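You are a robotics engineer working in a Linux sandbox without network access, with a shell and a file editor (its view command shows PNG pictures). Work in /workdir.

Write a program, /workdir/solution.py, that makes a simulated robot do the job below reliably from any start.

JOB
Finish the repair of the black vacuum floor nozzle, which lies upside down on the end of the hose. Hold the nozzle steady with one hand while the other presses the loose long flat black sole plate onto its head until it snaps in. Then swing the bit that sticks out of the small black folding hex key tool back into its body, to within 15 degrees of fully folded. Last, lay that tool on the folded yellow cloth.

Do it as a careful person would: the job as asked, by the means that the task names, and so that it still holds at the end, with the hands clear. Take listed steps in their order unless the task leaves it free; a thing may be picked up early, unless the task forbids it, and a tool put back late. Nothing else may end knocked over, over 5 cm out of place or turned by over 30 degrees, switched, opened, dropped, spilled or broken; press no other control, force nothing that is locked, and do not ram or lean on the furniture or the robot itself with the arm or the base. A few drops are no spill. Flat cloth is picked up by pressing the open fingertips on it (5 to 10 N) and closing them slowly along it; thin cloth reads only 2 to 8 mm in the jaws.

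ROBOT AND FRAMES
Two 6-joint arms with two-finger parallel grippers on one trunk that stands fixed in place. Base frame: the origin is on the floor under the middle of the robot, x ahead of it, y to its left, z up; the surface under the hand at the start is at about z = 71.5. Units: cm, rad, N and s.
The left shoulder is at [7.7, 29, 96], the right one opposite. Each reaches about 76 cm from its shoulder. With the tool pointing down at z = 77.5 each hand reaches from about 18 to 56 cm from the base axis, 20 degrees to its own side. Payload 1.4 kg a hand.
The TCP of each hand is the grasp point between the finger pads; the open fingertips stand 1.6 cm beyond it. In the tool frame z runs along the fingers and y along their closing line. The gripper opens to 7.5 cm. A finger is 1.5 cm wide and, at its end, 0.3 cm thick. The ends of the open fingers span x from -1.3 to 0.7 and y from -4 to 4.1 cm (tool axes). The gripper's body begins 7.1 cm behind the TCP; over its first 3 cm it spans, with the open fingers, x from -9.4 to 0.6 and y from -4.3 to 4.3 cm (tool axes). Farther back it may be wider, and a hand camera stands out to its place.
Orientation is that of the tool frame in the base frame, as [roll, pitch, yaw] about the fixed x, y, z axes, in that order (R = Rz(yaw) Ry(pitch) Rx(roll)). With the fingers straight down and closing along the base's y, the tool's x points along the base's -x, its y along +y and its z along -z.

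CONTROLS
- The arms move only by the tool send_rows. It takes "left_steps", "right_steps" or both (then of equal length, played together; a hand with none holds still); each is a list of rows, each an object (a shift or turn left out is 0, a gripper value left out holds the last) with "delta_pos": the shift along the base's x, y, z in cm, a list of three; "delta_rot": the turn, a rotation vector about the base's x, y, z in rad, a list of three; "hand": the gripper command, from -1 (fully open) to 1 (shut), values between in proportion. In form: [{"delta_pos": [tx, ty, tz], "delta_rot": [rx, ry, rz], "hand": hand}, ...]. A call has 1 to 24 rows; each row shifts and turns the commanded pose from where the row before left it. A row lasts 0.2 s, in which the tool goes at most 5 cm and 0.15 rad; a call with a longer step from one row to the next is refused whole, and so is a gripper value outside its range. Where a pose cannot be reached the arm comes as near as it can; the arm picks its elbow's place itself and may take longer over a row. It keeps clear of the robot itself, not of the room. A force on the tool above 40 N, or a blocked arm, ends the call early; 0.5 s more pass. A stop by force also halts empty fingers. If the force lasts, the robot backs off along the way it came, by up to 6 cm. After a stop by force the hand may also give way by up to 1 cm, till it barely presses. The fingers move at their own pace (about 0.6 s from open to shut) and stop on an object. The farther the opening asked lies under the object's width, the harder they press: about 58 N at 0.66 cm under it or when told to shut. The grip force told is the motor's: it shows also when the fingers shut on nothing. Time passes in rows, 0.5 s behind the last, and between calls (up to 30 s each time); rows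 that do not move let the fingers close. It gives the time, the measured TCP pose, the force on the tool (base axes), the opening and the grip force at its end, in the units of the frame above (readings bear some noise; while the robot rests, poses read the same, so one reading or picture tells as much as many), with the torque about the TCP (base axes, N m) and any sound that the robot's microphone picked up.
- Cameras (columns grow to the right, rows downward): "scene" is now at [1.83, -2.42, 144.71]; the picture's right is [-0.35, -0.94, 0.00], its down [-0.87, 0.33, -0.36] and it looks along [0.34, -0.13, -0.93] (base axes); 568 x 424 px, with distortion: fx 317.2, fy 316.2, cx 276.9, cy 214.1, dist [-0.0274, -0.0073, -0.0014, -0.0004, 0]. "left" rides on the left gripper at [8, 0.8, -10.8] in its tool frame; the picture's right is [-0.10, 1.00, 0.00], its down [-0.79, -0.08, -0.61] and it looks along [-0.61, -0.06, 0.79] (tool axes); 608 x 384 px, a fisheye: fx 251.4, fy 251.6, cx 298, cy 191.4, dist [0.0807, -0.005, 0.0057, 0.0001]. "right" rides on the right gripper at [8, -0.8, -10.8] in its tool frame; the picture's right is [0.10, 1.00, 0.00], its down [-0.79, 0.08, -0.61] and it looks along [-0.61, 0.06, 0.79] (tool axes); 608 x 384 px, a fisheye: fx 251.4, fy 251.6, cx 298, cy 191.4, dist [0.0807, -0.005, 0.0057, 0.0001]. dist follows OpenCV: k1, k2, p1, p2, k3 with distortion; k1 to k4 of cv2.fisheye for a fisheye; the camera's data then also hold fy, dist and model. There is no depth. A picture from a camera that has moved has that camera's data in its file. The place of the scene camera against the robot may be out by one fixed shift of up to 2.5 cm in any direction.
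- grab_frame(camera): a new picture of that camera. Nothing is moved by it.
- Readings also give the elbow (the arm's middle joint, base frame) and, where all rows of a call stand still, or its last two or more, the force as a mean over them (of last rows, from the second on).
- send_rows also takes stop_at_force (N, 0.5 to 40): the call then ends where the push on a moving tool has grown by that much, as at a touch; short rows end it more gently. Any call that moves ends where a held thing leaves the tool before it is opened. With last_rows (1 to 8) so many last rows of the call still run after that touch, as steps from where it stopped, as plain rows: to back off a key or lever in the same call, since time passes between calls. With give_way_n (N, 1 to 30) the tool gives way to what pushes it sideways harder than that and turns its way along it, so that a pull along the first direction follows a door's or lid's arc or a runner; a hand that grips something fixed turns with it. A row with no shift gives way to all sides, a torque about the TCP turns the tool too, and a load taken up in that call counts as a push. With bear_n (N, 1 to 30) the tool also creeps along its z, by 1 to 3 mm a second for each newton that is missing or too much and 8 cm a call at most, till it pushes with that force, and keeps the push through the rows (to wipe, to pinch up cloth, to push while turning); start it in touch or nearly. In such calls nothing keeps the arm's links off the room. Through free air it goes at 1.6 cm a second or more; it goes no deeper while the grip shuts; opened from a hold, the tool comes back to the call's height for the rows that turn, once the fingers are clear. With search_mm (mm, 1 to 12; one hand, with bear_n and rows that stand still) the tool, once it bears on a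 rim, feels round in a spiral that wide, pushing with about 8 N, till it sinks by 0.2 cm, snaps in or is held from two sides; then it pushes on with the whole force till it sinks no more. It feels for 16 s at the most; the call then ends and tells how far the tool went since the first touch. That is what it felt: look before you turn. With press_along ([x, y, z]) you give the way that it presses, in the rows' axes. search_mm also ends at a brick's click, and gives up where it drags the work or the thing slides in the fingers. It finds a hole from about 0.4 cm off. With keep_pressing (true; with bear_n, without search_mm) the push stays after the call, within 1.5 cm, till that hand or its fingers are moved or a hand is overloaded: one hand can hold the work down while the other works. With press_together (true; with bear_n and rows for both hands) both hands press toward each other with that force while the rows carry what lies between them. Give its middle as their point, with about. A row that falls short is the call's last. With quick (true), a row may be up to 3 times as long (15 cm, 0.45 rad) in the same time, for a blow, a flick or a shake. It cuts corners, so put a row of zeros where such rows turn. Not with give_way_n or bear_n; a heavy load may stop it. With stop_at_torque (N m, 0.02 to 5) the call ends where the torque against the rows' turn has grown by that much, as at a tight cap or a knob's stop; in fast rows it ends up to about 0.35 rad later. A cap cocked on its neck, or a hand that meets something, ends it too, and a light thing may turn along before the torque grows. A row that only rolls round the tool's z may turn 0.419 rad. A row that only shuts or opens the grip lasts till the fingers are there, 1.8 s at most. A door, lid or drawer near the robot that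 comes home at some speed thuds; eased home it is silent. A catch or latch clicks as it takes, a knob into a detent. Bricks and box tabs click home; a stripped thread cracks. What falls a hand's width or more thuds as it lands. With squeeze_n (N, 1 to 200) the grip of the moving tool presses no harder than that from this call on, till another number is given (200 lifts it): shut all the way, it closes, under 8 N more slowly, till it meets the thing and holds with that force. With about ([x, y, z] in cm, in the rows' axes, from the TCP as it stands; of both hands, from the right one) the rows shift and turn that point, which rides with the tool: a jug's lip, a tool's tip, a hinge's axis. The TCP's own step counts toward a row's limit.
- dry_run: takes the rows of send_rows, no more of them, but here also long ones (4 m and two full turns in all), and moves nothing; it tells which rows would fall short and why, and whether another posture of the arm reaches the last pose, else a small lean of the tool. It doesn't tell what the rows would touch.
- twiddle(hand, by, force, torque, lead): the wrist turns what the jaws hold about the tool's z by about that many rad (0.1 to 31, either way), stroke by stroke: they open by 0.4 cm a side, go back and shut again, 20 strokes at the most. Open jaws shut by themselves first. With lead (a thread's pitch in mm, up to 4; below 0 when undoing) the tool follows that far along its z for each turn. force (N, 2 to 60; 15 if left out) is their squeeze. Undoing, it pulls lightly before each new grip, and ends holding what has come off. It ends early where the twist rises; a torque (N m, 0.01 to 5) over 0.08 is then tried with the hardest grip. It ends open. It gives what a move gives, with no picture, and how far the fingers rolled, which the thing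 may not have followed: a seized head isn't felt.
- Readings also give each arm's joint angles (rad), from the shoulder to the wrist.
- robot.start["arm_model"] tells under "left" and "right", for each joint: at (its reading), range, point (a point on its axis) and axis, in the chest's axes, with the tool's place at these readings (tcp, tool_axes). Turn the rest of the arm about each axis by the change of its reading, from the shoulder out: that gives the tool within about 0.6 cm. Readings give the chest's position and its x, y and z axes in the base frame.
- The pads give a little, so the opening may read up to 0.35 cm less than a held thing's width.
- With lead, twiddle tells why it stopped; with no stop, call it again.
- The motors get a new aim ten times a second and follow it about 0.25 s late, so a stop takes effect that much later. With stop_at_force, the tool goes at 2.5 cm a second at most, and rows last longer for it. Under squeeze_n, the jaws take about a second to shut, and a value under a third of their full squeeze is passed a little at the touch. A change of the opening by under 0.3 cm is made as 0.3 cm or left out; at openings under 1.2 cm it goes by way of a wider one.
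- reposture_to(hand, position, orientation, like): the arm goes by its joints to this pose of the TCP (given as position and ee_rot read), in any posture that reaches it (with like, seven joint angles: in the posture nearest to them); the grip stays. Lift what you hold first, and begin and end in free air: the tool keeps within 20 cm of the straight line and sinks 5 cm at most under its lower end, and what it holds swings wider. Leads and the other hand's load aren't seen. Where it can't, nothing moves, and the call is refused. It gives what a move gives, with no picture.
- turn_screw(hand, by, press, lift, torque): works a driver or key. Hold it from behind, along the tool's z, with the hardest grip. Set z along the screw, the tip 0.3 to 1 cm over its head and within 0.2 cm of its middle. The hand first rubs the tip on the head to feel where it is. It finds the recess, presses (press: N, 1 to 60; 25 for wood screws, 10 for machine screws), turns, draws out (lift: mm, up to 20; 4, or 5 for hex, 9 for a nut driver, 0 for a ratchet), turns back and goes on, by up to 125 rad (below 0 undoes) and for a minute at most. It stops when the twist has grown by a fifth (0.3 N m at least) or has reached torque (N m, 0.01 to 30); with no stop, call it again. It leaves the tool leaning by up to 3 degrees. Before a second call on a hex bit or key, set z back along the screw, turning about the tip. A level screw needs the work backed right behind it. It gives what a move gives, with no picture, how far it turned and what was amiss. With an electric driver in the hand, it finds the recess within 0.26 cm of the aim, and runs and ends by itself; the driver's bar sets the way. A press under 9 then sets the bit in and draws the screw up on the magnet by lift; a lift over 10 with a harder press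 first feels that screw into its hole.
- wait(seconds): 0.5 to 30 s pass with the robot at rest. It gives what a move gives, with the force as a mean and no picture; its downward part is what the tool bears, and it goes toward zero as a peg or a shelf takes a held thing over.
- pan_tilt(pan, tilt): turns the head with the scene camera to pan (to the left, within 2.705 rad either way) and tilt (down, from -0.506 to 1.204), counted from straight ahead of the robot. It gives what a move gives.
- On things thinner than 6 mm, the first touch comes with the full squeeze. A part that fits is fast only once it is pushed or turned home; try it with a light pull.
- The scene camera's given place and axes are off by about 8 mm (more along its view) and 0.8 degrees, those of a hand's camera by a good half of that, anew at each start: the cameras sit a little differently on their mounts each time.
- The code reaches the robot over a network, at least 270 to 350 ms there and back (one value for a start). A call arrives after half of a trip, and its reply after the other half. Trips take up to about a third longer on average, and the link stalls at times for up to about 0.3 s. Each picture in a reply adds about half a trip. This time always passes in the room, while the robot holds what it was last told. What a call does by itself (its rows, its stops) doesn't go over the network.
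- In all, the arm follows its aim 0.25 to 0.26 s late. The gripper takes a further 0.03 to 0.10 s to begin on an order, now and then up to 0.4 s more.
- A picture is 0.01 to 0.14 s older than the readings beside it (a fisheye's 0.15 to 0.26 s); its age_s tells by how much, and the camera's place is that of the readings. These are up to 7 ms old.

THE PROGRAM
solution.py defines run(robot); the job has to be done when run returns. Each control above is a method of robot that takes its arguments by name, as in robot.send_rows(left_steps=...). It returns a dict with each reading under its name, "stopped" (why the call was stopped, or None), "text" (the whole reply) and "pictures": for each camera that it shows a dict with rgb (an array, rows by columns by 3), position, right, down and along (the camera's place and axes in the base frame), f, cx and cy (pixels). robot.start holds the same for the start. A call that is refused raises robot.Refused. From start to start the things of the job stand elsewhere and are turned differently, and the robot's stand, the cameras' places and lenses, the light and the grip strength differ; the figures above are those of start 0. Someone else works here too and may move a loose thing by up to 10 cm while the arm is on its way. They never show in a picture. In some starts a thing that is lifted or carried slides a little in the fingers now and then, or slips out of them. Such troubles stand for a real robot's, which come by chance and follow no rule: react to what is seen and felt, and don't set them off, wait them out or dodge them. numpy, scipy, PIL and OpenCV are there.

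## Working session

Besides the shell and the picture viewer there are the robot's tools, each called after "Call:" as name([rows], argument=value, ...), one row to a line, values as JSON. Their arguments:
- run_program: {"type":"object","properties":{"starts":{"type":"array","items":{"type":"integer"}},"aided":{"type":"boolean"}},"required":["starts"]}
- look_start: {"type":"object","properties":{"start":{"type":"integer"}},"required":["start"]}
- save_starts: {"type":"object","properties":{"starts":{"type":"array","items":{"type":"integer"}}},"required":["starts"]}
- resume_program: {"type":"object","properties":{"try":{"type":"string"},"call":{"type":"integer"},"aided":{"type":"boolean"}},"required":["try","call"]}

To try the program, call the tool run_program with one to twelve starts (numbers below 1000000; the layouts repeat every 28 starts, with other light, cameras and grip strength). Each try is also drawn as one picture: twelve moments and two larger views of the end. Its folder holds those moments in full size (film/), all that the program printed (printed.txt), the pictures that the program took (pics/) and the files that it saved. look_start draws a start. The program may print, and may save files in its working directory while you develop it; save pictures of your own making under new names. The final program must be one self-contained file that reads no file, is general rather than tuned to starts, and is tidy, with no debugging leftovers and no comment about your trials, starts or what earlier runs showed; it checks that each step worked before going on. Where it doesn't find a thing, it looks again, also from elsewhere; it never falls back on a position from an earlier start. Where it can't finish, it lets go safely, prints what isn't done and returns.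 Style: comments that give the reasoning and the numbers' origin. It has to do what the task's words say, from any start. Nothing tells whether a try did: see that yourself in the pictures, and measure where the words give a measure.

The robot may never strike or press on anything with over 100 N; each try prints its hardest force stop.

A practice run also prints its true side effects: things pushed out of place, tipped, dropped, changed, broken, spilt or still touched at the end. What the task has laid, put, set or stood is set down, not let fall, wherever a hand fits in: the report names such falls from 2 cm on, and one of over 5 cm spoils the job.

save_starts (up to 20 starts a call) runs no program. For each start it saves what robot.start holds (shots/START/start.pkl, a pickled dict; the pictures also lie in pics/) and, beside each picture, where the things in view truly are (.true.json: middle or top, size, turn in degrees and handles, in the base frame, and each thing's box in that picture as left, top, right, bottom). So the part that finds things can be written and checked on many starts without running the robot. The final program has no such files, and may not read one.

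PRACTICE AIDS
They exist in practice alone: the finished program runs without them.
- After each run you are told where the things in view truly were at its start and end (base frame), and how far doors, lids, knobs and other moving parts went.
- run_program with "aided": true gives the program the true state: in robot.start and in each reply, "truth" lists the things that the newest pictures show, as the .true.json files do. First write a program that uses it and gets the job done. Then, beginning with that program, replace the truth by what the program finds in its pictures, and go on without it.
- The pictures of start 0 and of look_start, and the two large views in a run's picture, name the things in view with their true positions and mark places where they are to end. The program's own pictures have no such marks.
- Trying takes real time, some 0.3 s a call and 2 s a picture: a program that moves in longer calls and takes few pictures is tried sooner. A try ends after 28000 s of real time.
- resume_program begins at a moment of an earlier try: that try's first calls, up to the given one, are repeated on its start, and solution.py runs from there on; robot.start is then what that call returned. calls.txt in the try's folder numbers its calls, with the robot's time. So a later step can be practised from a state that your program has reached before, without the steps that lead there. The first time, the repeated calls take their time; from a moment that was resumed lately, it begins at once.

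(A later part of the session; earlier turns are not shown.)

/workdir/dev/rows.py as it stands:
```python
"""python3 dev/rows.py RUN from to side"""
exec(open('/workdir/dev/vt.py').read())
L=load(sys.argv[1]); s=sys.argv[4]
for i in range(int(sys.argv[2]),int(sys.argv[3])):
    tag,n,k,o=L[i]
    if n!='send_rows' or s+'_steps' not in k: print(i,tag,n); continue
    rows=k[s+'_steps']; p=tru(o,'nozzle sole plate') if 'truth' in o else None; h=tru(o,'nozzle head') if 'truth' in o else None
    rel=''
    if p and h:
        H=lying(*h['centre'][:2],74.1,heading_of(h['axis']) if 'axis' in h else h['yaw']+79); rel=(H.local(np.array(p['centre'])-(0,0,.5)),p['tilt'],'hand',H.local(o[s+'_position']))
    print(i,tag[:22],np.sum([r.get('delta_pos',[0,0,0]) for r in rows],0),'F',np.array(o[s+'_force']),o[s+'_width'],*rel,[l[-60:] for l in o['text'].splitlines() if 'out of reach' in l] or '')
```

Call:
run_program(starts=[10,5007,5019,5001,4003], aided=true)

```text
start 10: the program ran to its end; ended at 532 s after 387 calls; force stops 0; side effects: floor nozzle is still touched; picture: runs/062_start10/film.png
truly, at the start (base frame, cm): vacuum floor nozzle middle [45.2, 2.1, 73.5], turned 105.0 degrees; nozzle head middle [53.7, 6.5, 72.8], turned to 0.0 degrees (shut -14.0, open 14.0); fold-out cross-head bit middle [59.4, -19.1, 72.5], turned to 178.0 degrees (shut 0.0, open 180.0); folding hex key tool middle [58.9, -13.8, 72.6], turned -172.0 degrees; folded cleaning cloth middle [39.6, -24.0, 72.5], turned -135.0 degrees; vacuum hose handle middle [30.8, -9.4, 73.4], turned 105.0 degrees; near nozzle wheel middle [46.4, 6.9, 74.4], turned to 0.0 degrees (shut 0.0, open 360.0); plastic chip middle [15.2, -22.7, 71.6], turned -165.0 degrees; steel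 parts dish middle [44.2, -40.7, 72.3], turned -131.0 degrees; far nozzle wheel middle [51.4, -0.5, 74.4], turned to 0.0 degrees (shut 0.0, open 360.0); nozzle sole plate middle [63.0, 14.9, 72.0], turned -135.0 degrees
truly, at the end (base frame, cm): vacuum floor nozzle middle [45.1, 2.6, 73.5], turned 104.0 degrees; nozzle head middle [53.6, 6.9, 72.8], turned to -0.0 degrees (shut -14.0, open 14.0); fold-out cross-head bit middle [59.4, -19.1, 72.5], turned to 178.0 degrees (shut 0.0, open 180.0); folding hex key tool middle [58.9, -13.8, 72.6], turned -172.0 degrees; folded cleaning cloth middle [39.6, -24.0, 72.5], turned -135.0 degrees; near nozzle wheel middle [46.3, 7.4, 74.4], turned to 0.0 degrees (shut 0.0, open 360.0); far nozzle wheel middle [51.2, 0.0, 74.4], turned to 0.0 degrees (shut 0.0, open 360.0); nozzle sole plate middle [53.2, 7.3, 74.8], turned -136.0 degrees; vacuum hose handle middle [30.7, -9.0, 73.4], turned 106.0 degrees; six millimetre hex key middle [58.0, -11.8, 72.7], turned to 0.0 degrees (shut 0.0, open 180.0); five millimetre hex key middle [58.9, -11.7, 72.7], turned to 0.0 degrees (shut 0.0, open 180.0); hand vacuum dust cup middle [75.1, 10.9, 76.8], turned -140.0 degrees; clear-handled screwdriver middle [76.3, 17.2, 72.0], turned -144.0 degrees; grit crumb middle [57.8, -27.0, 71.7], turned 153.0 degrees; grit crumb middle [55.8, -28.4, 71.8], turned 16.0 degrees; dust cup release button middle [78.7, 2.6, 82.6], slid to -0.0 (shut 0.0, open 0.3)
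truly, parts that move: nozzle head turns from -14 (shut) to 14 (open) degrees: 0 at the start, -0.1 to 0.5 on the way, -0 at the end; fold-out cross-head bit turns from 0 (shut) to 180 (open) degrees: 178 at the start, 178 to 178 on the way, 178 at the end; near nozzle wheel turns from 0 (shut) to 360 (open) degrees: 0 at the start, 0 to 0 on the way, 0 at the end; far nozzle wheel turns from 0 (shut) to 360 (open) degrees: 0 at the start, 0 to 0 on the way, 0 at the end; six millimetre hex key turns from 0 (shut) to 180 (open) degrees: 0 at the start, 0 to 0 on the way, 0 at the end; five millimetre hex key turns from 0 (shut) to 180 (open) degrees: 0 at the start, 0 to 0 on the way, 0 at the end; four millimetre hex key turns from 0 (shut) to 180 (open) degrees: 0 at the start, 0 to 0 on the way, 0 at the end; two millimetre hex key turns from 0 (shut) to 180 (open) degrees: 0 at the start, 0 to 0 on the way, 0 at the end

start 5007: the program ran to its end; ended at 461 s after 332 calls; force stops 0; side effects: floor nozzle is still touched; picture: runs/062_start5007/film.png
truly, at the start (base frame, cm): vacuum floor nozzle middle [45.2, -5.0, 73.5], turned 105.0 degrees; nozzle head middle [53.7, -0.6, 72.8], turned to 0.0 degrees (shut -14.0, open 14.0); folding hex key tool middle [59.2, -18.7, 72.6], turned -56.0 degrees; folded cleaning cloth middle [39.6, -31.1, 72.5], turned -135.0 degrees; near nozzle wheel middle [46.4, -0.2, 74.4], turned to 0.0 degrees (shut 0.0, open 360.0); vacuum hose handle middle [30.8, -16.5, 73.4], turned 105.0 degrees; far nozzle wheel middle [51.4, -7.5, 74.4], turned to 0.0 degrees (shut 0.0, open 360.0); plastic chip middle [15.2, -29.7, 71.6], turned -165.0 degrees; steel parts dish middle [44.2, -47.7, 72.3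], turned -131.0 degrees; nozzle sole plate middle [63.0, 7.8, 72.0], turned -135.0 degrees
truly, at the end (base frame, cm): vacuum floor nozzle middle [45.1, -4.8, 73.5], turned 106.0 degrees; nozzle head middle [53.5, -0.3, 72.8], turned to -0.0 degrees (shut -14.0, open 14.0); fold-out cross-head bit middle [63.7, -15.9, 72.5], turned to 178.0 degrees (shut 0.0, open 180.0); folding hex key tool middle [59.2, -18.7, 72.6], turned -56.0 degrees; folded cleaning cloth middle [39.6, -31.1, 72.5], turned -135.0 degrees; near nozzle wheel middle [46.2, 0.0, 74.4], turned to -0.5 degrees (shut 0.0, open 360.0); nozzle sole plate middle [51.5, 0.4, 74.9], turned -129.0 degrees; far nozzle wheel middle [51.3, -7.3, 74.4], turned to 0.0 degrees (shut 0.0, open 360.0); vacuum hose handle middle [30.8, -16.4, 73.4], turned 105.0 degrees; four millimetre hex key middle [56.9, -19.1, 72.7], turned to 0.0 degrees (shut 0.0, open 180.0); five millimetre hex key middle [57.3, -19.7, 72.7], turned to 0.0 degrees (shut 0.0, open 180.0); six millimetre hex key middle [57.8, -20.4, 72.7], turned to 0.0 degrees (shut 0.0, open 180.0); hand vacuum dust cup middle [75.1, 3.8, 76.8], turned -140.0 degrees; clear-handled screwdriver middle [76.3, 10.1, 72.0], turned -144.0 degrees; grit crumb middle [57.8, -34.0, 71.7], turned 153.0 degrees; grit crumb middle [55.8, -35.5, 71.8], turned 16.0 degrees
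truly, parts that move: nozzle head turns from -14 (shut) to 14 (open) degrees: 0 at the start, -0.1 to 0.9 on the way, -0 at the end; near nozzle wheel turns from 0 (shut) to 360 (open) degrees: 0 at the start, -0.5 to 0 on the way, -0.5 at the end; far nozzle wheel turns from 0 (shut) to 360 (open) degrees: 0 at the start, 0 to 0 on the way, 0 at the end; fold-out cross-head bit turns from 0 (shut) to 180 (open) degrees: 178 at the start, 178 to 178 on the way, 178 at the end; six millimetre hex key turns from 0 (shut) to 180 (open) degrees: 0 at the start, 0 to 0 on the way, 0 at the end; four millimetre hex key turns from 0 (shut) to 180 (open) degrees: 0 at the start, 0 to 0 on the way, 0 at the end; five millimetre hex key turns from 0 (shut) to 180 (open) degrees: 0 at the start, 0 to 0 on the way, 0 at the end; three millimetre hex key turns from 0 (shut) to 180 (open) degrees: 0 at the start, 0 to 0 on the way, 0 at the end

start 5019: the program ran to its end; ended at 522 s after 399 calls; force stops 0; side effects: floor nozzle is still touched; picture: runs/062_start5019/film.png
truly, at the start (base frame, cm): vacuum floor nozzle middle [45.2, 2.1, 73.5], turned 105.0 degrees; nozzle head middle [53.7, 6.5, 72.8], turned to 0.0 degrees (shut -14.0, open 14.0); folding hex key tool middle [54.7, -12.9, 72.6], turned -51.0 degrees; folded cleaning cloth middle [39.6, -24.0, 72.5], turned -135.0 degrees; vacuum hose handle middle [30.8, -9.4, 73.4], turned 105.0 degrees; near nozzle wheel middle [46.4, 6.9, 74.4], turned to 0.0 degrees (shut 0.0, open 360.0); far nozzle wheel middle [51.4, -0.5, 74.4], turned to 0.0 degrees (shut 0.0, open 360.0); six millimetre hex key middle [53.4, -14.7, 72.7], turned to 0.0 degrees (shut 0.0, open 180.0); steel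 parts dish middle [44.2, -40.7, 72.3], turned -131.0 degrees; nozzle sole plate middle [63.0, 14.9, 72.0], turned -135.0 degrees
truly, at the end (base frame, cm): vacuum floor nozzle middle [45.3, 2.0, 73.5], turned 103.0 degrees; nozzle head middle [53.9, 6.2, 72.8], turned to 0.0 degrees (shut -14.0, open 14.0); fold-out cross-head bit middle [58.9, -9.7, 72.5], turned to 178.0 degrees (shut 0.0, open 180.0); folding hex key tool middle [54.7, -12.9, 72.6], turned -51.0 degrees; folded cleaning cloth middle [39.6, -24.0, 72.5], turned -135.0 degrees; near nozzle wheel middle [46.6, 6.8, 74.4], turned to 0.1 degrees (shut 0.0, open 360.0); far nozzle wheel middle [51.4, -0.7, 74.4], turned to 0.1 degrees (shut 0.0, open 360.0); nozzle sole plate middle [53.9, 6.2, 74.6], turned -136.0 degrees; plastic chip middle [29.4, -1.2, 71.6], turned -165.0 degrees; vacuum hose handle middle [30.8, -9.3, 73.4], turned 105.0 degrees; five millimetre hex key middle [52.9, -14.0, 72.7], turned to 0.0 degrees (shut 0.0, open 180.0); six millimetre hex key middle [53.4, -14.7, 72.7], turned to 0.0 degrees (shut 0.0, open 180.0); hand vacuum dust cup middle [75.1, 10.9, 76.8], turned -140.0 degrees; clear-handled screwdriver middle [76.3, 17.2, 72.0], turned -144.0 degrees; grit crumb middle [57.8, -26.9, 71.7], turned 153.0 degrees; grit crumb middle [55.8, -28.4, 71.8], turned 16.0 degrees
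truly, parts that move: nozzle head turns from -14 (shut) to 14 (open) degrees: 0 at the start, 0 to 1.4 on the way, 0 at the end; near nozzle wheel turns from 0 (shut) to 360 (open) degrees: 0 at the start, 0 to 0.1 on the way, 0.1 at the end; far nozzle wheel turns from 0 (shut) to 360 (open) degrees: 0 at the start, 0 to 0.1 on the way, 0.1 at the end; six millimetre hex key turns from 0 (shut) to 180 (open) degrees: 0 at the start, 0 to 0 on the way, 0 at the end; fold-out cross-head bit turns from 0 (shut) to 180 (open) degrees: 178 at the start, 178 to 178 on the way, 178 at the end; five millimetre hex key turns from 0 (shut) to 180 (open) degrees: 0 at the start, 0 to 0 on the way, 0 at the end; hand vacuum switch turns from -11 (shut) to 11 (open) degrees: -11 at the start, -11 to -11 on the way, -11 at the end; four millimetre hex key turns from 0 (shut) to 180 (open) degrees: 0 at the start, 0 to 0 on the way, 0 at the end

start 5001: the program ran to its end; ended at 438 s after 323 calls; force stops 0; side effects: floor nozzle is still touched; picture: runs/062_start5001/film.png
truly, at the start (base frame, cm): vacuum floor nozzle middle [48.8, -1.5, 73.5], turned 105.0 degrees; nozzle head middle [57.2, 2.9, 72.8], turned to 0.0 degrees (shut -14.0, open 14.0); folding hex key tool middle [55.8, -21.0, 72.6], turned 67.0 degrees; folded cleaning cloth middle [43.1, -27.6, 72.5], turned -135.0 degrees; vacuum hose handle middle [34.3, -13.0, 73.4], turned 105.0 degrees; near nozzle wheel middle [49.9, 3.4, 74.4], turned to 0.0 degrees (shut 0.0, open 360.0); far nozzle wheel middle [54.9, -4.0, 74.4], turned to 0.0 degrees (shut 0.0, open 360.0); steel parts dish middle [47.7, -44.2, 72.3], turned -131.0 degrees
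truly, at the end (base frame, cm): vacuum floor nozzle middle [48.7, -1.2, 73.5], turned 104.0 degrees; nozzle head middle [57.2, 3.2, 72.8], turned to -0.0 degrees (shut -14.0, open 14.0); fold-out cross-head bit middle [51.0, -18.8, 72.5], turned to 178.0 degrees (shut 0.0, open 180.0); folding hex key tool middle [55.8, -21.0, 72.6], turned 67.0 degrees; folded cleaning cloth middle [43.1, -27.6, 72.5], turned -135.0 degrees; near nozzle wheel middle [49.9, 3.7, 74.4], turned to 0.2 degrees (shut 0.0, open 360.0); nozzle sole plate middle [57.0, 3.7, 74.4], turned -135.0 degrees; far nozzle wheel middle [54.8, -3.8, 74.4], turned to 0.2 degrees (shut 0.0, open 360.0); plastic chip middle [33.0, -4.8, 71.6], turned -165.0 degrees; vacuum hose handle middle [34.3, -12.7, 73.4], turned 106.0 degrees; three millimetre hex key middle [54.2, -19.3, 72.6], turned to 0.0 degrees (shut 0.0, open 180.0); two millimetre hex key middle [53.5, -21.0, 72.6], turned to 0.0 degrees (shut 0.0, open 180.0); six millimetre hex key middle [57.9, -21.3, 72.7], turned to 0.0 degrees (shut 0.0, open 180.0); five millimetre hex key middle [57.6, -22.1, 72.7], turned to 0.0 degrees (shut 0.0, open 180.0); hand vacuum dust cup middle [78.6, 7.3, 76.8], turned -140.0 degrees; clear-handled screwdriver middle [79.9, 13.6, 72.0], turned -144.0 degrees
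truly, parts that move: nozzle head turns from -14 (shut) to 14 (open) degrees: 0 at the start, -0.1 to 0.8 on the way, -0 at the end; near nozzle wheel turns from 0 (shut) to 360 (open) degrees: 0 at the start, 0 to 0.2 on the way, 0.2 at the end; far nozzle wheel turns from 0 (shut) to 360 (open) degrees: 0 at the start, 0 to 0.2 on the way, 0.2 at the end; fold-out cross-head bit turns from 0 (shut) to 180 (open) degrees: 178 at the start, 178 to 178 on the way, 178 at the end; three millimetre hex key turns from 0 (shut) to 180 (open) degrees: 0 at the start, 0 to 0 on the way, 0 at the end; five millimetre hex key turns from 0 (shut) to 180 (open) degrees: 0 at the start, 0 to 0 on the way, 0 at the end; two millimetre hex key turns from 0 (shut) to 180 (open) degrees: 0 at the start, 0 to 0 on the way, 0 at the end; six millimetre hex key turns from 0 (shut) to 180 (open) degrees: 0 at the start, 0 to 0 on the way, 0 at the end

start 4003: the program ran to its end; ended at 482 s after 375 calls; force stops 0; side effects: floor nozzle is still touched; picture: runs/062_start4003/film.png
truly, at the start (base frame, cm): vacuum floor nozzle middle [45.2, 2.1, 73.5], turned 105.0 degrees; nozzle head middle [53.7, 6.5, 72.8], turned to 0.0 degrees (shut -14.0, open 14.0); folding hex key tool middle [55.0, -11.9, 72.6], turned -49.0 degrees; folded cleaning cloth middle [39.6, -24.0, 72.5], turned -135.0 degrees; near nozzle wheel middle [46.4, 6.9, 74.4], turned to 0.0 degrees (shut 0.0, open 360.0); vacuum hose handle middle [30.8, -9.4, 73.4], turned 105.0 degrees; far nozzle wheel middle [51.4, -0.5, 74.4], turned to 0.0 degrees (shut 0.0, open 360.0); plastic chip middle [15.2, -22.7, 71.6], turned -165.0 degrees; six millimetre hex key middle [53.8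, -13.7, 72.7], turned to 0.0 degrees (shut 0.0, open 180.0); steel parts dish middle [44.2, -40.7, 72.3], turned -131.0 degrees; nozzle sole plate middle [63.0, 14.9, 72.0], turned -135.0 degrees
truly, at the end (base frame, cm): vacuum floor nozzle middle [45.3, 2.2, 73.5], turned 105.0 degrees; nozzle head middle [53.8, 6.6, 72.8], turned to -0.0 degrees (shut -14.0, open 14.0); fold-out cross-head bit middle [59.2, -8.6, 72.5], turned to 178.0 degrees (shut 0.0, open 180.0); folding hex key tool middle [55.0, -11.9, 72.6], turned -49.0 degrees; folded cleaning cloth middle [39.6, -24.0, 72.5], turned -135.0 degrees; near nozzle wheel middle [46.5, 7.1, 74.4], turned to 0.0 degrees (shut 0.0, open 360.0); nozzle sole plate middle [53.6, 7.3, 74.4], turned -135.0 degrees; far nozzle wheel middle [51.4, -0.3, 74.4], turned to 0.0 degrees (shut 0.0, open 360.0); vacuum hose handle middle [30.9, -9.3, 73.4], turned 105.0 degrees; five millimetre hex key middle [53.2, -13.0, 72.7], turned to 0.0 degrees (shut 0.0, open 180.0); six millimetre hex key middle [53.8, -13.7, 72.7], turned to 0.0 degrees (shut 0.0, open 180.0); three millimetre hex key middle [57.2, -11.2, 72.6], turned to 0.0 degrees (shut 0.0, open 180.0); hand vacuum dust cup middle [75.1, 10.9, 76.8], turned -140.0 degrees; clear-handled screwdriver middle [76.3, 17.2, 72.0], turned -144.0 degrees; grit crumb middle [57.8, -27.0, 71.7], turned 153.0 degrees; grit crumb middle [55.8, -28.4, 71.8], turned 16.0 degrees
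truly, parts that move: nozzle head turns from -14 (shut) to 14 (open) degrees: 0 at the start, 0 to 1 on the way, -0 at the end; near nozzle wheel turns from 0 (shut) to 360 (open) degrees: 0 at the start, 0 to 0 on the way, 0 at the end; far nozzle wheel turns from 0 (shut) to 360 (open) degrees: 0 at the start, 0 to 0 on the way, 0 at the end; six millimetre hex key turns from 0 (shut) to 180 (open) degrees: 0 at the start, 0 to 0 on the way, 0 at the end; fold-out cross-head bit turns from 0 (shut) to 180 (open) degrees: 178 at the start, 178 to 178 on the way, 178 at the end; five millimetre hex key turns from 0 (shut) to 180 (open) degrees: 0 at the start, 0 to 0 on the way, 0 at the end; four millimetre hex key turns from 0 (shut) to 180 (open) degrees: 0 at the start, 0 to 0 on the way, 0 at the end; three millimetre hex key turns from 0 (shut) to 180 (open) degrees: 0 at the start, 0 to 0 on the way, 0 at the end
```

```bash
cd /workdir && for s in 10 5007 5019 5001 4003; do echo == $s; grep -E "^RES|TROUBLE|missed|width|!!|band|gripped" runs/062_start$s/out.txt | cut -c1-170 | awk '/band/{b=$0; next} /width/{w=$2; next} /gripped/{g=$7" "$8" "$9" "$10; next} {print $0, "| w",w, g; w="";g=""} END{print b}'; done
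```

```text
== 10
RES bad [ 0.06  0.08  0.   -0.01  0.  ] meas [ 0.05 -0.05] 0.1 aim (np.float64(-0.7), np.float64(0.45)) -> [-0.66  0.45  0.2  -0.01  7.  ] meas [-0.45  0.25] | w 1.84 [0.06 0.08 0. ]
RES fix [-0.66  0.45  0.2  -0.01  7.  ] meas [-0.45  0.25] 0.1 aim (0.13, 0) -> [0.   0.   0.   0.47 0.  ] meas [ 0.1 -0. ] | w 1.84 [-0.64 0.31 0.2 ]
RES bad [0.   0.   0.   0.47 0.  ] meas [ 0.1 -0. ] 0.4 aim (np.float64(-0.7), np.float64(0.0)) -> [-0.91 -0.11 -0.2  -0.53  0.  ] meas [-0.85 -0.15] | w 1.84 [0. 0. 0.] 0.5
RES fix [-0.91 -0.11 -0.2  -0.53  0.  ] meas [-0.85 -0.15] -0.3 aim (0.13, 0) -> [0.   0.   0.   0.47 0.  ] meas [ 0.05 -0.05] | w 1.84 [-0.97 -0.2 -0.2 ]
RES bad [0.   0.   0.   0.47 0.  ] meas [ 0.05 -0.05] 0.4 aim (np.float64(-0.4), np.float64(0.0)) -> [-0.39 -0.22  0.2  -0.53  7.  ] meas [-0.25 -0.25] | w 1.84 [0. 0. 0.] 0.5
RES fix [-0.39 -0.22  0.2  -0.53  7.  ] meas [-0.25 -0.25] -0.3 aim (0.13, 0) -> [ 0.    0.    0.   -0.53  0.  ] meas [ 0.05 -0.  ] | w 1.84 [-0.42 -0.08 0.1 ]
RES bad [ 0.    0.    0.   -0.53  0.  ] meas [ 0.05 -0.  ] -0.1 aim (np.float64(-0.7), np.float64(-0.45)) -> [-0.69 -0.5   0.2   0.47  7.  ] meas [-0.35 -0.6 ] | w 1.84 [0. 0. 0.] 0.5
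RES fix [-0.69 -0.5   0.2   0.47  7.  ] meas [-0.35 -0.6 ] 0.1 aim (0.13, 0) -> [-0.5  -0.39  0.2  -0.53  7.  ] meas [-0.25 -0.45] | w 1.84 [-0.64 -0.42 0.2 ]
RES bad [-0.5  -0.39  0.2  -0.53  7.  ] meas [-0.25 -0.45] -0.6 aim (np.float64(-0.7), np.float64(-0.45)) -> [-0.94 -0.7   0.2   0.47  8.  ] meas [-0.25 -0.8 ] | w 1.84 [-0.5 -0.39 0.2 ]
RES fix [-0.94 -0.7   0.2   0.47  8.  ] meas [-0.25 -0.8 ] 0.1 aim (0.13, 0) -> [-0.55 -0.11  0.2  -0.53  7.  ] meas [-0.3  -0.25] | w 1.84 [-0.94 -0.7 0.2 ]
   band [-4.  -0.6  2.1] [  0. -12.   0.]
== 5007
RES bad [ 0.09  0.3   0.3  -0.8   4.  ] meas [0.25 0.2 ] -0.6 aim (np.float64(-0.4), np.float64(-0.45)) -> [-0.37 -0.71  0.2  -0.8   7.  ] meas [-0.25 -0.7 ] | w 1.84 [0.06 0.08 0. ]
RES fix [-0.37 -0.71  0.2  -0.8   7.  ] meas [-0.25 -0.7 ] -0.6 aim (0.13, 0) -> [-0.06 -0.44  0.2  -0.8   7.  ] meas [ 0.1 -0.5] | w 1.87 [-0.46 -0.66 0.2 ]
RES bad [-0.06 -0.44  0.2  -0.8   7.  ] meas [ 0.1 -0.5] -1.1 aim (np.float64(0.1), np.float64(0.0)) -> [-0.03  0.14  0.    0.2   0.  ] meas [0.   0.05] | w 1.87 [ 0.02 -0.5 0.2
RES fix [-0.03  0.14  0.    0.2   0.  ] meas [0.   0.05] 0.6 aim (0.13, 0) -> [-0.08  0.06  0.    0.2   0.  ] meas [ 0. -0.] | w 1.84 [0.06 0.08 0. ]
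RES bad [-0.08  0.06  0.    0.2   0.  ] meas [ 0. -0.] -0.1 aim (np.float64(0.1), np.float64(-0.45)) -> [ 0.08 -0.42  0.2  -0.8   7.  ] meas [ 0.25 -0.5 ] | w 1.84 [0. 0. 0.] -0.8
246 !! ['settle', 'let_in'] None stopped in row 2 (left hand): the held thing left the tool; the commanded pose is now the measured one | w 1.84 [ 0.1 -0.56 0.4
   missed 0.0 | w  
RES fix [ 0.08 -0.42  0.2  -0.8   7.  ] meas [ 0.25 -0.5 ] -1.3 aim (0.13, 0) -> [-0.54 -0.6   0.2  -0.8   7.  ] meas [-0.3 -0.6] | w  
RES bad [-0.54 -0.6   0.2  -0.8   7.  ] meas [-0.3 -0.6] -1.1 aim (np.float64(0.1), np.float64(-0.45)) -> [-0.1  -0.66  0.2  -0.8   7.  ] meas [ 0.   -0.65] | w 1.87 [-0.54 -0.6 0.2 ]
298 !! ['rise', 'reseat_plate'] None stopped in row 2 (left hand): the held thing left the tool; the commanded pose is now the measured one | w 1.87 [-0.04 -0.58 0.3 ]
   missed 0.0 | w  
RES fix [-0.1  -0.66  0.2  -0.8   7.  ] meas [ 0.   -0.65] -0.6 aim (0.13, 0) -> [-1.02 -1.12  0.2  -0.8   8.  ] meas [-0.2  -0.85] | w  
   missed 0.0 | w  
RES bad [-1.02 -1.12  0.2  -0.8   8.  ] meas [-0.2  -0.85] -0.8 aim (np.float64(-0.7), np.float64(0.0)) -> [-1.72 -1.24  0.2   5.2   6.  ] meas [-1.6  -0.85] | w  
   missed 0.0 | w  
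RES fix [-1.72 -1.24  0.2   5.2   6.  ] meas [-1.6  -0.85] 1.1 aim (0.13, 0) -> [-1.72 -1.24  0.3   5.2   7.  ] meas [-2.05 -0.8 ] | w  
   band [-4.  -0.6  2.1] [  0. -20.   0.]
== 5019
121 !! ['rise', 'reseat_plate'] None stopped in row 2 (left hand): the held thing left the tool; the commanded pose is now the measured one | w 1.82 [0.05 0.08 0. ]
   missed 0.0 | w  
RES bad [ 0.    0.   -0.1   0.26  0.  ] meas [-0.1   0.05] 1.1 aim (np.float64(-0.7), np.float64(-0.45)) -> [-0.5  -0.04  0.2   1.26  6.  ] meas [-0.35 -0.  ] | w  
RES fix [-0.5  -0.04  0.2   1.26  6.  ] meas [-0.35 -0.  ] 1.6 aim (0.13, 0) -> [-0.08  0.05  0.    0.26  0.  ] meas [-0.15  0.05] | w 1.82 [-0.44 0.05 -0.2 ]
176 !! ['settle', 'let_in'] None stopped in row 2 (left hand): the held thing left the tool; the commanded pose is now the measured one | w 1.84 [0.05 0.08 0. ]
   missed 0.0 | w  
RES bad [-0.08  0.05  0.    0.26  0.  ] meas [-0.15  0.05] 0.9 aim (np.float64(0.1), np.float64(0.45)) -> [ 0.71  0.73  0.2  -0.74  7.  ] meas [0.5 0.7] | w  
RES fix [ 0.71  0.73  0.2  -0.74  7.  ] meas [0.5 0.7] 0.1 aim (0.13, 0) -> [ 0.31 -0.08  0.   -0.74  0.  ] meas [ 0.2  -0.15] | w 1.82 [0.79 0.68 0.2 ]
RES bad [ 0.31 -0.08  0.   -0.74  0.  ] meas [ 0.2  -0.15] 0.1 aim (np.float64(0.1), np.float64(-0.45)) -> [ 0.09 -0.41  0.2  -0.74  7.  ] meas [ 0.  -0.4] | w 1.82 [ 0.31 -0.08 -0.1
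RES fix [ 0.09 -0.41  0.2  -0.74  7.  ] meas [ 0.  -0.4] 0.1 aim (0.13, 0) -> [-0.05 -0.44  0.2  -0.74  7.  ] meas [-0.05 -0.45] | w 1.85 [-0.02 -0.58 0.1 ]
RES bad [-0.05 -0.44  0.2  -0.74  7.  ] meas [-0.05 -0.45] -0.1 aim (np.float64(0.1), np.float64(0.0)) -> [ 0.04 -0.5   0.2   0.26  7.  ] meas [ 0.05 -0.5 ] | w 1.85 [ 0.04 -0.5 0.1
RES fix [ 0.04 -0.5   0.2   0.26  7.  ] meas [ 0.05 -0.5 ] 0.4 aim (0.13, 0) -> [-0.07 -0.67  0.2   0.26  7.  ] meas [ 0.   -0.65] | w 1.85 [ 0.02 -0.72 0.2
RES bad [-0.07 -0.67  0.2   0.26  7.  ] meas [ 0.   -0.65] 0.1 aim (np.float64(0.1), np.float64(0.45)) -> [ 0.05  0.08  0.   -0.25  0.  ] meas [-0.1  0.1] | w 1.84 [-0. -0.94 0.4 ]
RES fix [ 0.05  0.08  0.   -0.25  0.  ] meas [-0.1  0.1] 0.4 aim (0.13, 0) -> [0.   0.   0.   1.06 0.  ] meas [-0.15  0.05] | w 1.84 [ 0. 0. -0.1]
   band [-4.  -0.6  2.1] [  0. -12.   0.]
== 5001
   missed 2.98 | w  
RES bad [-0.03  0.14  0.   -0.01  0.  ] meas [-0.05  0.05] 0.1 aim (np.float64(-0.7), np.float64(0.45)) -> [0.   0.   0.   0.99 0.  ] meas [ 0.05 -0.05] | w  
RES fix [0.   0.   0.   0.99 0.  ] meas [ 0.05 -0.05] 0.6 aim (0.13, 0) -> [-0.08  0.06  0.    0.47  0.  ] meas [0.05 0.05] | w 1.83 [0.06 0.08 0. ]
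RES bad [-0.08  0.06  0.    0.47  0.  ] meas [0.05 0.05] 0.6 aim (np.float64(0.6), np.float64(0.45)) -> [0.61 0.2  0.2  0.47 7.  ] meas [0.75 0.1 ] | w 1.81 [ 0.06 0.08 -0.1
   missed 2.98 | w  
RES fix [0.61 0.2  0.2  0.47 7.  ] meas [0.75 0.1 ] -0.1 aim (0.13, 0) -> [ 0.55  0.11 -0.2   0.47  0.  ] meas [ 0.5 -0. ] | w  
   missed 2.98 | w  
RES bad [ 0.55  0.11 -0.2   0.47  0.  ] meas [ 0.5 -0. ] 0.6 aim (np.float64(-0.7), np.float64(-0.45)) -> [ 0.67 -0.08 -0.2   0.47  0.  ] meas [ 0.45 -0.15] | w  
   missed 2.98 | w  
RES fix [ 0.67 -0.08 -0.2   0.47  0.  ] meas [ 0.45 -0.15] -0.1 aim (0.13, 0) -> [ 0.53 -0.11 -0.2  -0.53  0.  ] meas [ 0.45 -0.15] | w  
RES bad [ 0.53 -0.11 -0.2  -0.53  0.  ] meas [ 0.45 -0.15] -0.1 aim (np.float64(0.1), np.float64(-0.45)) -> [ 0.03 -0.14 -0.1  -0.53  0.  ] meas [ 0.1  -0.15] | w 1.81 [ 0.53 -0.11 -0.2
RES fix [ 0.03 -0.14 -0.1  -0.53  0.  ] meas [ 0.1  -0.15] 0.1 aim (0.13, 0) -> [0.   0.   0.   0.47 0.  ] meas [-0.1 -0. ] | w 1.81 [-0.03 0.14 0. ]
RES bad [0.   0.   0.   0.47 0.  ] meas [-0.1 -0. ] 0.4 aim (np.float64(-0.7), np.float64(0.45)) -> [-0.36  0.36  0.2   0.47  7.  ] meas [-0.2   0.35] | w 1.81 [0.06 0.08 0. ]
   missed 2.98 | w  
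RES fix [-0.36  0.36  0.2   0.47  7.  ] meas [-0.2   0.35] 0.1 aim (0.13, 0) -> [-0.53  0.11 -0.2   0.47  0.  ] meas [-0.5  0.1] | w  
   band [-4.  -0.6  2.1] [  0. -28.   0.]
== 4003
RES bad [-0.03  0.14  0.   -0.01  0.  ] meas [ 0.05 -0.  ] -0.1 aim (np.float64(0.6), np.float64(0.0)) -> [ 0.3  -0.08 -0.2  -0.01  0.  ] meas [ 0.4  -0.15] | w 1.82 [-0.03 0.14 0. ]
RES fix [ 0.3  -0.08 -0.2  -0.01  0.  ] meas [ 0.4  -0.15] -0.1 aim (0.13, 0) -> [ 0.22 -0.03  0.   -0.01  0.  ] meas [ 0.25 -0.1 ] | w 1.82 [ 0.39 -0.14 -0.2
RES bad [ 0.22 -0.03  0.   -0.01  0.  ] meas [ 0.25 -0.1 ] 0.1 aim (np.float64(-0.7), np.float64(0.45)) -> [-0.91  0.62  0.2  -0.01  7.  ] meas [-0.3   0.45] | w 1.82 [0. 0. 0.] -0.0
RES fix [-0.91  0.62  0.2  -0.01  7.  ] meas [-0.3   0.45] 0.4 aim (0.13, 0) -> [-0.56 -0.11  0.2  -0.01  7.  ] meas [-0.35 -0.15] | w 1.82 [-0.83 0.2 0.2 ]
RES bad [-0.56 -0.11  0.2  -0.01  7.  ] meas [-0.35 -0.15] -0.1 aim (np.float64(-0.7), np.float64(0.0)) -> [-0.86 -0.02 -0.2  -0.01  0.  ] meas [-0.8  -0.15] | w 1.82 [-0.58 0.03 -0.2 ]
RES fix [-0.86 -0.02 -0.2  -0.01  0.  ] meas [-0.8  -0.15] 0.1 aim (0.13, 0) -> [-0.03  0.14  0.   -0.01  0.  ] meas [-0.1   0.05] | w 1.82 [-0.92 -0.11 -0.2 ]
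292 !! ['settle', 'let_in'] None stopped in row 2 (left hand): the held thing left the tool; the commanded pose is now the measured one | w 1.82 [-0.03 0.14 0. ]
   missed 0.0 | w  
RES bad [-0.03  0.14  0.   -0.01  0.  ] meas [-0.1   0.05] 0.1 aim (np.float64(0.1), np.float64(-0.45)) -> [ 0.25  0.19  0.   -0.01  0.  ] meas [0.35 0.05] | w  
RES fix [ 0.25  0.19  0.   -0.01  0.  ] meas [0.35 0.05] -0.3 aim (0.13, 0) -> [ 0.    0.    0.   -0.01  0.  ] meas [ 0.05 -0.  ] | w 1.82 [0.28 0.05 0. ]
RES bad [ 0.    0.    0.   -0.01  0.  ] meas [ 0.05 -0.  ] 0.9 aim (np.float64(-0.7), np.float64(-0.45)) -> [-0.75 -0.58  0.2  -0.01  7.  ] meas [-0.45 -0.55] | w 1.82 [ 0. 0. -0.1]
   missed 0.0 | w  
RES fix [-0.75 -0.58  0.2  -0.01  7.  ] meas [-0.45 -0.55] -0.1 aim (0.13, 0) -> [-0.69  0.23 -0.2  -0.01  0.  ] meas [-0.5  0.2] | w  
   band [-4.  -0.6  2.1] [  0. -12.   0.]
```

```bash
cd /workdir && python3 dev/rows.py 062_start5007 288 332 left | cut -c1-170; grep -E "touch|top noz" runs/062_start5007/out.txt | tail -8;  grep -E "touch|top noz|missed|width" runs/062_start5001/out.txt | cut -c1-150 | tail -24; python3 dev/show.py 062_start5007 3 plate_offset >/dev/null; cat dev/show.py
```

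```text
288 settle<poise [-0.06 -0.35 -1.01] F [ 4.8 -3.2 -0.7] 3.35 [-0.1  -0.66  0.2 ] 7 hand [-3.12 -1.86  3.66] 
289 settle<poise [ 0.05 -0.08 -0.13] F [ 2.5 -1.6 -1. ] 3.35 [-0.1  -0.66  0.2 ] 7 hand [-3.06 -1.92  3.67] 
290 settle<poise [ 0.06 -0.   -0.14] F [ 0.3  0.3 -1. ] 3.35 [-0.1  -0.66  0.2 ] 7 hand [-3.06 -1.93  3.67] 
291 settle<poise [ 0.07  0.01 -0.14] F [-3.9  2.6  0.5] 3.35 [-0.1  -0.66  0.2 ] 7 hand [-2.84 -1.92  3.92] 
292 settle<poise [-0.06  0.18 -0.39] F [-1.   0.1  0.8] 3.35 [-0.1  -0.66  0.2 ] 7 hand [-2.76 -1.82  3.91] 
293 settle<poise [-0.19  0.19 -0.38] F [-5.6  3.5  1.1] 3.35 [-0.1  -0.66  0.2 ] 7 hand [-2.83 -1.9   3.67] 
294 settle<poise [-0.09  0.18 -0.14] F [-6.8  4.7  0.5] 3.35 [-0.15 -0.75  0.2 ] 7 hand [-3.03 -1.87  3.56] 
295 grip_plate<reseat_plat [-1.52  0.94 -2.93] F [ 1.7 -1.5  8.4] 3.35 [-0.1  -0.66  0.2 ] 6 hand [-3.07 -1.92  3.15] 
296 shut<grip_plate [0 0 0] F [ 0.7 -0.4  8.4] 1.87 [-0.04 -0.58  0.4 ] 2 hand [-3.09 -1.97  3.11] 
297 rise<reseat_plate [ 1.49 -1.05  4.83] F [ 0.6 -0.1 -2.2] 1.84 [-0.43 -0.8   0.6 ] 2 hand [-3.44 -2.03  3.58] 
298 rise<reseat_plate [0.   0.   1.23] F [-0.5  0.  -0.6] 0.0 [-0.96 -1.04  0.2 ] 7 hand [-3.71 -2.1   4.74] 
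299 open<reseat_plate [0 0 0] F [-0.2  0.  -0.5] 3.31 [-0.96 -1.04  0.2 ] 8 hand [-3.71 -2.1   4.75] 
300 rise<reseat_plate [0.   0.   3.21] F [ 0.4  0.6 -0.9] 3.31 [-1.02 -1.12  0.2 ] 8 hand [-4.22 -2.36  6.72] 
301 rise<reseat_plate [0.   0.   1.23] F [ 0.   0.4 -2.2] 3.31 [-1.02 -1.12  0.2 ] 8 hand [-4.17 -2.3   8.  ] 
302 open<plate_offset [0 0 0] F [-1.3  0.9 -2.3] 6.3 [-1.02 -1.12  0.2 ] 8 hand [-4.16 -2.31  8.03] 
303 may_follow<reaches dry_run
304 travel<plate_offset [-0.54  3.56 -3.55] F [-7.5  4.1  0.1] 6.3 [-1.02 -1.12  0.2 ] 8 hand [-6.75 -0.88  5.96] 
305 plate_offset<dev_run grab_frame
306 may_follow<reaches dry_run
307 open<reseat_plate [0 0 0] F [-6.7  3.8  1. ] 3.31 [-0.96 -1.04  0.2 ] 8 hand [-6.73 -0.73  5.92] 
308 travel<reseat_plate [ 0.18 -3.24  0.15] F [-0.6  1.   1. ] 3.31 [-0.96 -1.04  0.2 ] 8 hand [-4.42 -2.16  5.01] 
309 settle<poise [ 0.1  -0.23 -0.93] F [ 4.6 -3.7  0.1] 3.31 [-0.96 -1.04  0.2 ] 8 hand [-4.11 -2.27  4.3 ] 
310 settle<poise [ 0.01  0.09 -0.22] F [-1.   0.  -0.5] 3.31 [-0.96 -1.04  0.2 ] 8 hand [-4.21 -2.27  3.99] 
311 grip_plate<reseat_plat [-1.31  0.75 -2.81] F [ 1.  -0.8  4.2] 3.28 [-1.02 -1.12  0.8 ] 7 hand [-4.26 -2.52  3.69] 
312 shut<grip_plate [0 0 0] F [ 3.5 -2.5  5. ] 0.0 [-0.9  -0.59  0.2 ] 7 hand [-4.37 -2.66  3.67] 
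313 open<reseat_plate [0 0 0] F [ 0.3 -0.8  3.4] 3.31 [-1.05 -1.34  0.3 ] 7 hand [-4.53 -2.64  3.43] 
314 rise<reseat_plate [ 0.64 -0.56  4.8 ] F [ 0.5 -0.3 -1.5] 3.31 [-1.72 -1.24  0.3 ] 6 hand [-4.87 -2.77  5.6 ] 
315 rise<reseat_plate [0.   0.   1.03] F [ 0.  -1.  -1.8] 3.31 [-1.72 -1.24  0.3 ] 6 hand [-4.87 -2.73  6.71] 
316 open<plate_offset [0 0 0] F [-0.2  1.2 -2.2] 6.3 [-1.72 -1.24  0.3 ] 6 hand [-4.85 -2.77  6.74] 
317 may_follow<reaches dry_run
318 travel<plate_offset [-0.39  3.88 -1.48] F [-5.2  3.5  0.2] 6.3 [-1.72 -1.24  0.3 ] 6 hand [-7.79 -0.98  6.67] 
319 plate_offset<dev_run grab_frame
320 may_follow<reaches dry_run
321 open<reseat_plate [0 0 0] F [-3.7  1.9 -0.4] 3.24 [-1.72 -1.24  0.3 ] 7 hand [-7.74 -0.93  6.73] 
322 travel<reseat_plate [ 0.13 -3.55  1.38] F [ 9.5 -6.7 -1.3] 3.24 [-1.72 -1.24  0.3 ] 7 hand [-5.36 -2.51  7.03] 
323 settle<poise [ 0.11 -0.42 -1.17] F [ 3.6 -1.  -0.7] 3.24 [-1.72 -1.24  0.3 ] 7 hand [-4.94 -2.71  5.91] 
324 grip_plate<reseat_plat [-1.23  0.69 -2.76] F [ 1.6 -1.3  1.2] 3.24 [-1.72 -1.24  0.3 ] 7 hand [-5.56 -3.16  4.36] 
325 shut<grip_plate [0 0 0] F [-0.5  0.2  0.3] 0.0 [-1.72 -1.24  0.3 ] 7 hand [-5.66 -3.27  4.15] 
326 open<reseat_plate [0 0 0] F [-1.  -0.5 -0.4] 3.31 [-1.72 -1.24  0.3 ] 7 hand [-5.66 -3.27  4.14] 
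327 rise<reseat_plate [ 0.22 -0.04  3.71] F [ 0.3 -1.2 -2.4] 3.31 [-1.72 -1.24  0.3 ] 7 hand [-6.21 -3.39  6.33] 
328 rise<reseat_plate [0.   0.   1.01] F [ 1.   0.  -1.6] 3.31 [-1.72 -1.24  0.3 ] 7 hand [-6.09 -3.38  7.42] 
329 open<plate_offset [0 0 0] F [-0.1  0.5 -1.7] 6.3 [-1.72 -1.24  0.3 ] 7 hand [-6.11 -3.39  7.44] 
330 may_follow<reaches dry_run
331 travel<plate_offset [ 0.76  2.62 -0.39] F [ 2.9 -1.9 -0.5] 6.3 [-1.72 -1.24  0.3 ] 7 hand [-7.32 -1.52  7.49] 
touch [-4.14 -0.66  2.49] [-4.  -0.6  2.1] [ 8.4 -6.4  7.1]
284 top nozzle 0.73 [53.58 -1.54 74.73] -56.1 tw [-5.2  0.6 -0.2] err [ 1.   -0.72  0.63] -1.0
touch [-4.1  -0.74  2.52] [-4.  -0.6  2.1] [ 1.7 -1.5  8.4]
305 top nozzle 0.52 [52.8  -0.86 75.28] -56.3 tw [-6.   2.7 -0.1] err [ 0.   -0.98  1.18] -1.1
touch [-4.08 -0.91  2.51] [-4.  -0.6  2.1] [ 1.  -0.8  4.2]
319 top nozzle 0.57 [52.96 -1.44 77.06] -54.9 tw [-6.4 -6.3 -0.7] err [ 0.63 -1.1   2.86] 0.3
touch [-4.62 -1.09  1.4 ] [-4.  -0.6  2.1] [ 1.6 -1.3  1.2]
332 top nozzle 0.57 [53.13 -2.02 77.03] -54.2 tw [-8.5 -6.5 -0.6] err [ 1.2  -1.28  2.93] 1.0
touch [-4.22 -0.81  2.45] [-4.  -0.6  2.1] [-0.4 -0.3  6.2]
   width 1.81
166 top nozzle 0.63 [57.3   2.59 73.93] -59.7 tw [-1.1 -1.7  1.8] err [ 0.48 -0.19 -0.17] -3.2
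touch [-4.18 -0.91  2.18] [-4.  -0.6  2.1] [-1.5  1.3  6.6]
   missed 2.98
182 top nozzle 0.65 [57.34  2.6  73.91] -59.8 tw [-0.9 -1.8  1.8] err [ 0.49 -0.16 -0.19] -3.3
touch [-4.33 -0.96  2.11] [-4.  -0.6  2.1] [-2.6  1.9  6.7]
   missed 2.98
196 top nozzle 0.65 [57.32  2.56 73.97] -59.8 tw [-1.1 -1.8  1.8] err [ 0.6  -0.26 -0.13] -3.4
touch [-4.3  -0.93  2.06] [-4.  -0.6  2.1] [-4.5  2.4  8. ]
   missed 2.98
212 top nozzle 0.68 [57.36  2.6  73.92] -59.8 tw [-1.1 -1.8  1.8] err [ 0.51 -0.14 -0.18] -3.4
touch [-4.21 -0.71  2.35] [-4.  -0.6  2.1] [-3.   1.7  6.2]
   width 1.81
245 top nozzle 0.70 [57.31  2.57 73.95] -59.8 tw [-1.2 -1.7  1.8] err [ 0.5  -0.2  -0.25] -3.4
touch [-4.2  -0.78  2.43] [-4.  -0.6  2.1] [0.5 0.  6.8]
   width 1.81
275 top nozzle 0.70 [57.34  2.55 73.94] -59.8 tw [-1.2 -1.8  1.8] err [ 0.62 -0.24 -0.16] -3.3
touch [-4.13 -0.75  2.45] [-4.  -0.6  2.1] [-3.2  2.   6.7]
   width 1.81
306 top nozzle 0.68 [57.09  2.5  73.96] -60.1 tw [-0.9 -1.7  1.8] err [ 0.53 -0.48 -0.14] -3.6
touch [-4.39 -0.72  2.13] [-4.  -0.6  2.1] [-1.7  0.8  7.4]
   missed 2.98
323 top nozzle 0.69 [57.38  2.67 73.89] -60.0 tw [ 0.5 -2.2  1.8] err [ 0.54 -0.14 -0.21] -3.5
"""python3 dev/show.py RUN cols [tags]: pictures of notes with the noted pose drawn"""
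exec(open('/workdir/dev/vt.py').read())
def notes(run): return pickle.load(open(f'/workdir/runs/{run}/notes.pkl','rb'))
def view_at(L,n):
    last={}
    for i,(tag,c,k,o) in enumerate(L[:n]):
        last={**last,**o}
        if c=='grab_frame': cur=(i,k['camera'],o['pictures'][k['camera']],last)
    return cur[0],mkview(*cur[1:])
SH={'H':NOZZLE,'P':PLATE,'T':TOOL,'nozzle':NOZZLE,'sole plate':PLATE,'hex key tool':TOOL,'cloth':CLOTH}
def overlay(im,v,shape,pose,tw,sc=1,col=(0,255,0)):
    pts=v.outline([pose.at(q) for q in shape.parts],tw,0.4)[0]
    for a in v.pixels(pts,tw): cv2.circle(im,tuple(np.round((a+0.5)*sc-0.5).astype(int).tolist()),1 if sc>1 else 0,col,-1)
if __name__=='__main__':
    run=sys.argv[1]; L=load(run); ims={}
    for n,tag,k,pose,tw,sc in notes(run):
        if sys.argv[3:] and tag not in sys.argv[3:]: continue
        i,v=view_at(L,n)
        if i not in ims: ims[i]=(f'{i} {tag}',gam(v.lens['rgb'],0.65))
        overlay(ims[i][1],v,SH[k],Pose(*pose),tw)
    sheet(list(ims.values()),int(sys.argv[2]))Traceback (most recent call last):
  File "/workdir/dev/show.py", line 21, in <module>
    sheet(list(ims.values()),int(sys.argv[2]))
    ~~~~~^^^^^^^^^^^^^^^^^^^^^^^^^^^^^^^^^^^^^
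  File "/workdir/dev/lg.py", line 17, in sheet
    h=max(i.shape[0] for _,i in ims);w=max(i.shape[1] for _,i in ims)
ValueError: max() iterable argument is empty
```

```bash
cd /workdir && cat dev/vn.py dev/vt.py; python3 dev/show.py 062_start5007 3 top; ls dev
```

```text
"""python3 dev/show.py RUN cols [tags]: pictures of notes with the noted pose drawn"""
exec(open('/workdir/dev/vt.py').read())
def notes(run): return pickle.load(open(f'/workdir/runs/{run}/notes.pkl','rb'))
def view_at(L,n):
    last={}
    for i,(tag,c,k,o) in enumerate(L[:n]):
        last={**last,**o}
        if c=='grab_frame': cur=(i,k['camera'],o['pictures'][k['camera']],last)
    return cur[0],mkview(*cur[1:])
SH={'H':NOZZLE,'P':PLATE,'T':TOOL,'nozzle':NOZZLE,'sole plate':PLATE,'hex key tool':TOOL,'cloth':CLOTH}
def overlay(im,v,shape,pose,tw,sc=1,col=(0,255,0)):
    pts=v.outline([pose.at(q) for q in shape.parts],tw,0.4)[0]
    for a in v.pixels(pts,tw): cv2.circle(im,tuple(np.round((a+0.5)*sc-0.5).astype(int).tolist()),1 if sc>1 else 0,col,-1)
import sys; sys.path.insert(0,'/workdir/dev'); sys.path.insert(0,'/workdir')
from lg import *
import glob
exec(''.join(open(f).read() for f in sorted(glob.glob('/workdir/src/*.py'))))
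CS={}; _load=load
def load(run):
    import re,os
    CS.clear(); f=f'/workdir/runs/{run}/out.txt'
    for m in re.finditer(r'camera (\w+) (\S+) \[(.*?)\]',open(f).read() if os.path.exists(f) else ''): CS[m[1]]=np.array(m[3].split(),float)
    return _load(run)
def mkview(c,p,r):
    if c=='scene': return View(p,np.zeros(3))
    h=Pose(np.array(r[c+'_position'],float),Rotation.from_euler('xyz',r[c+'_ee_rot']).as_matrix())
    return View(p,h.R@CS.get(c,np.zeros(3)),h,r[c+'_width'])
def truths(run):
    T={}
    for t,c,p,r in pics(run):
        th=r['truth']; th=th['things'] if isinstance(th,dict) else th
        for x in th: T.setdefault(x['name'],x)
    h=T['nozzle head']; H=lying(*h['centre'][:2],74.1,heading_of(h['axis'])); t=T['folding hex key tool']
    return H,H@lying(-1.8,12.4,-2.6,0),lying(*t['centre'],t['yaw']+90)
def canvas(v,g=0.7,sc=1):
    im=gam(v.lens['rgb'],g); im[v.free==0]=(im[v.free==0]*0.6+(0,0,70)).astype('uint8')
    return cv2.resize(im,None,fx=sc,fy=sc,interpolation=cv2.INTER_CUBIC)
def draw(im,v,sc=1):
    px,tg,hits,seen=v.last[:4]
    for a,h,s in zip(px,hits,seen):
        if s: cv2.circle(im,tuple(np.round((a+0.5)*sc-0.5).astype(int).tolist()),1 if sc>1 else 0,(0,255,0) if h else (255,0,255),-1)
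    return im
def deg(R): return np.degrees(Rotation.from_matrix(R).as_rotvec())
c1.py
calib.py
calib2.py
calls.py
e1.py
e2.py
e3.py
e4.py
e5.py
e6.py
e7.py
e8.py
ed.py
final.sh
fing.py
fmodel.py
g1.py
heldz.py
holdset.pkl
ident.py
jt.py
leads.py
letin.py
lg.py
lib.py
mk.sh
mk2.sh
mkres.py
mkset.py
mont.py
moved.py
moves.py
nolid.py
p1.py
r0.py
r1.py
r2.py
r3.py
r4.py
r5.py
r6.py
r7.py
r8.py
reach.py
res.py
roommap.py
rows.py
scn.py
scn2.py
show.py
slides.py
slips.py
sp.py
spot.py
spy.py
st0.py
sum.py
sv.py
toolset.pkl
tooltop.py
topset.pkl
vn.py
vt.py
```

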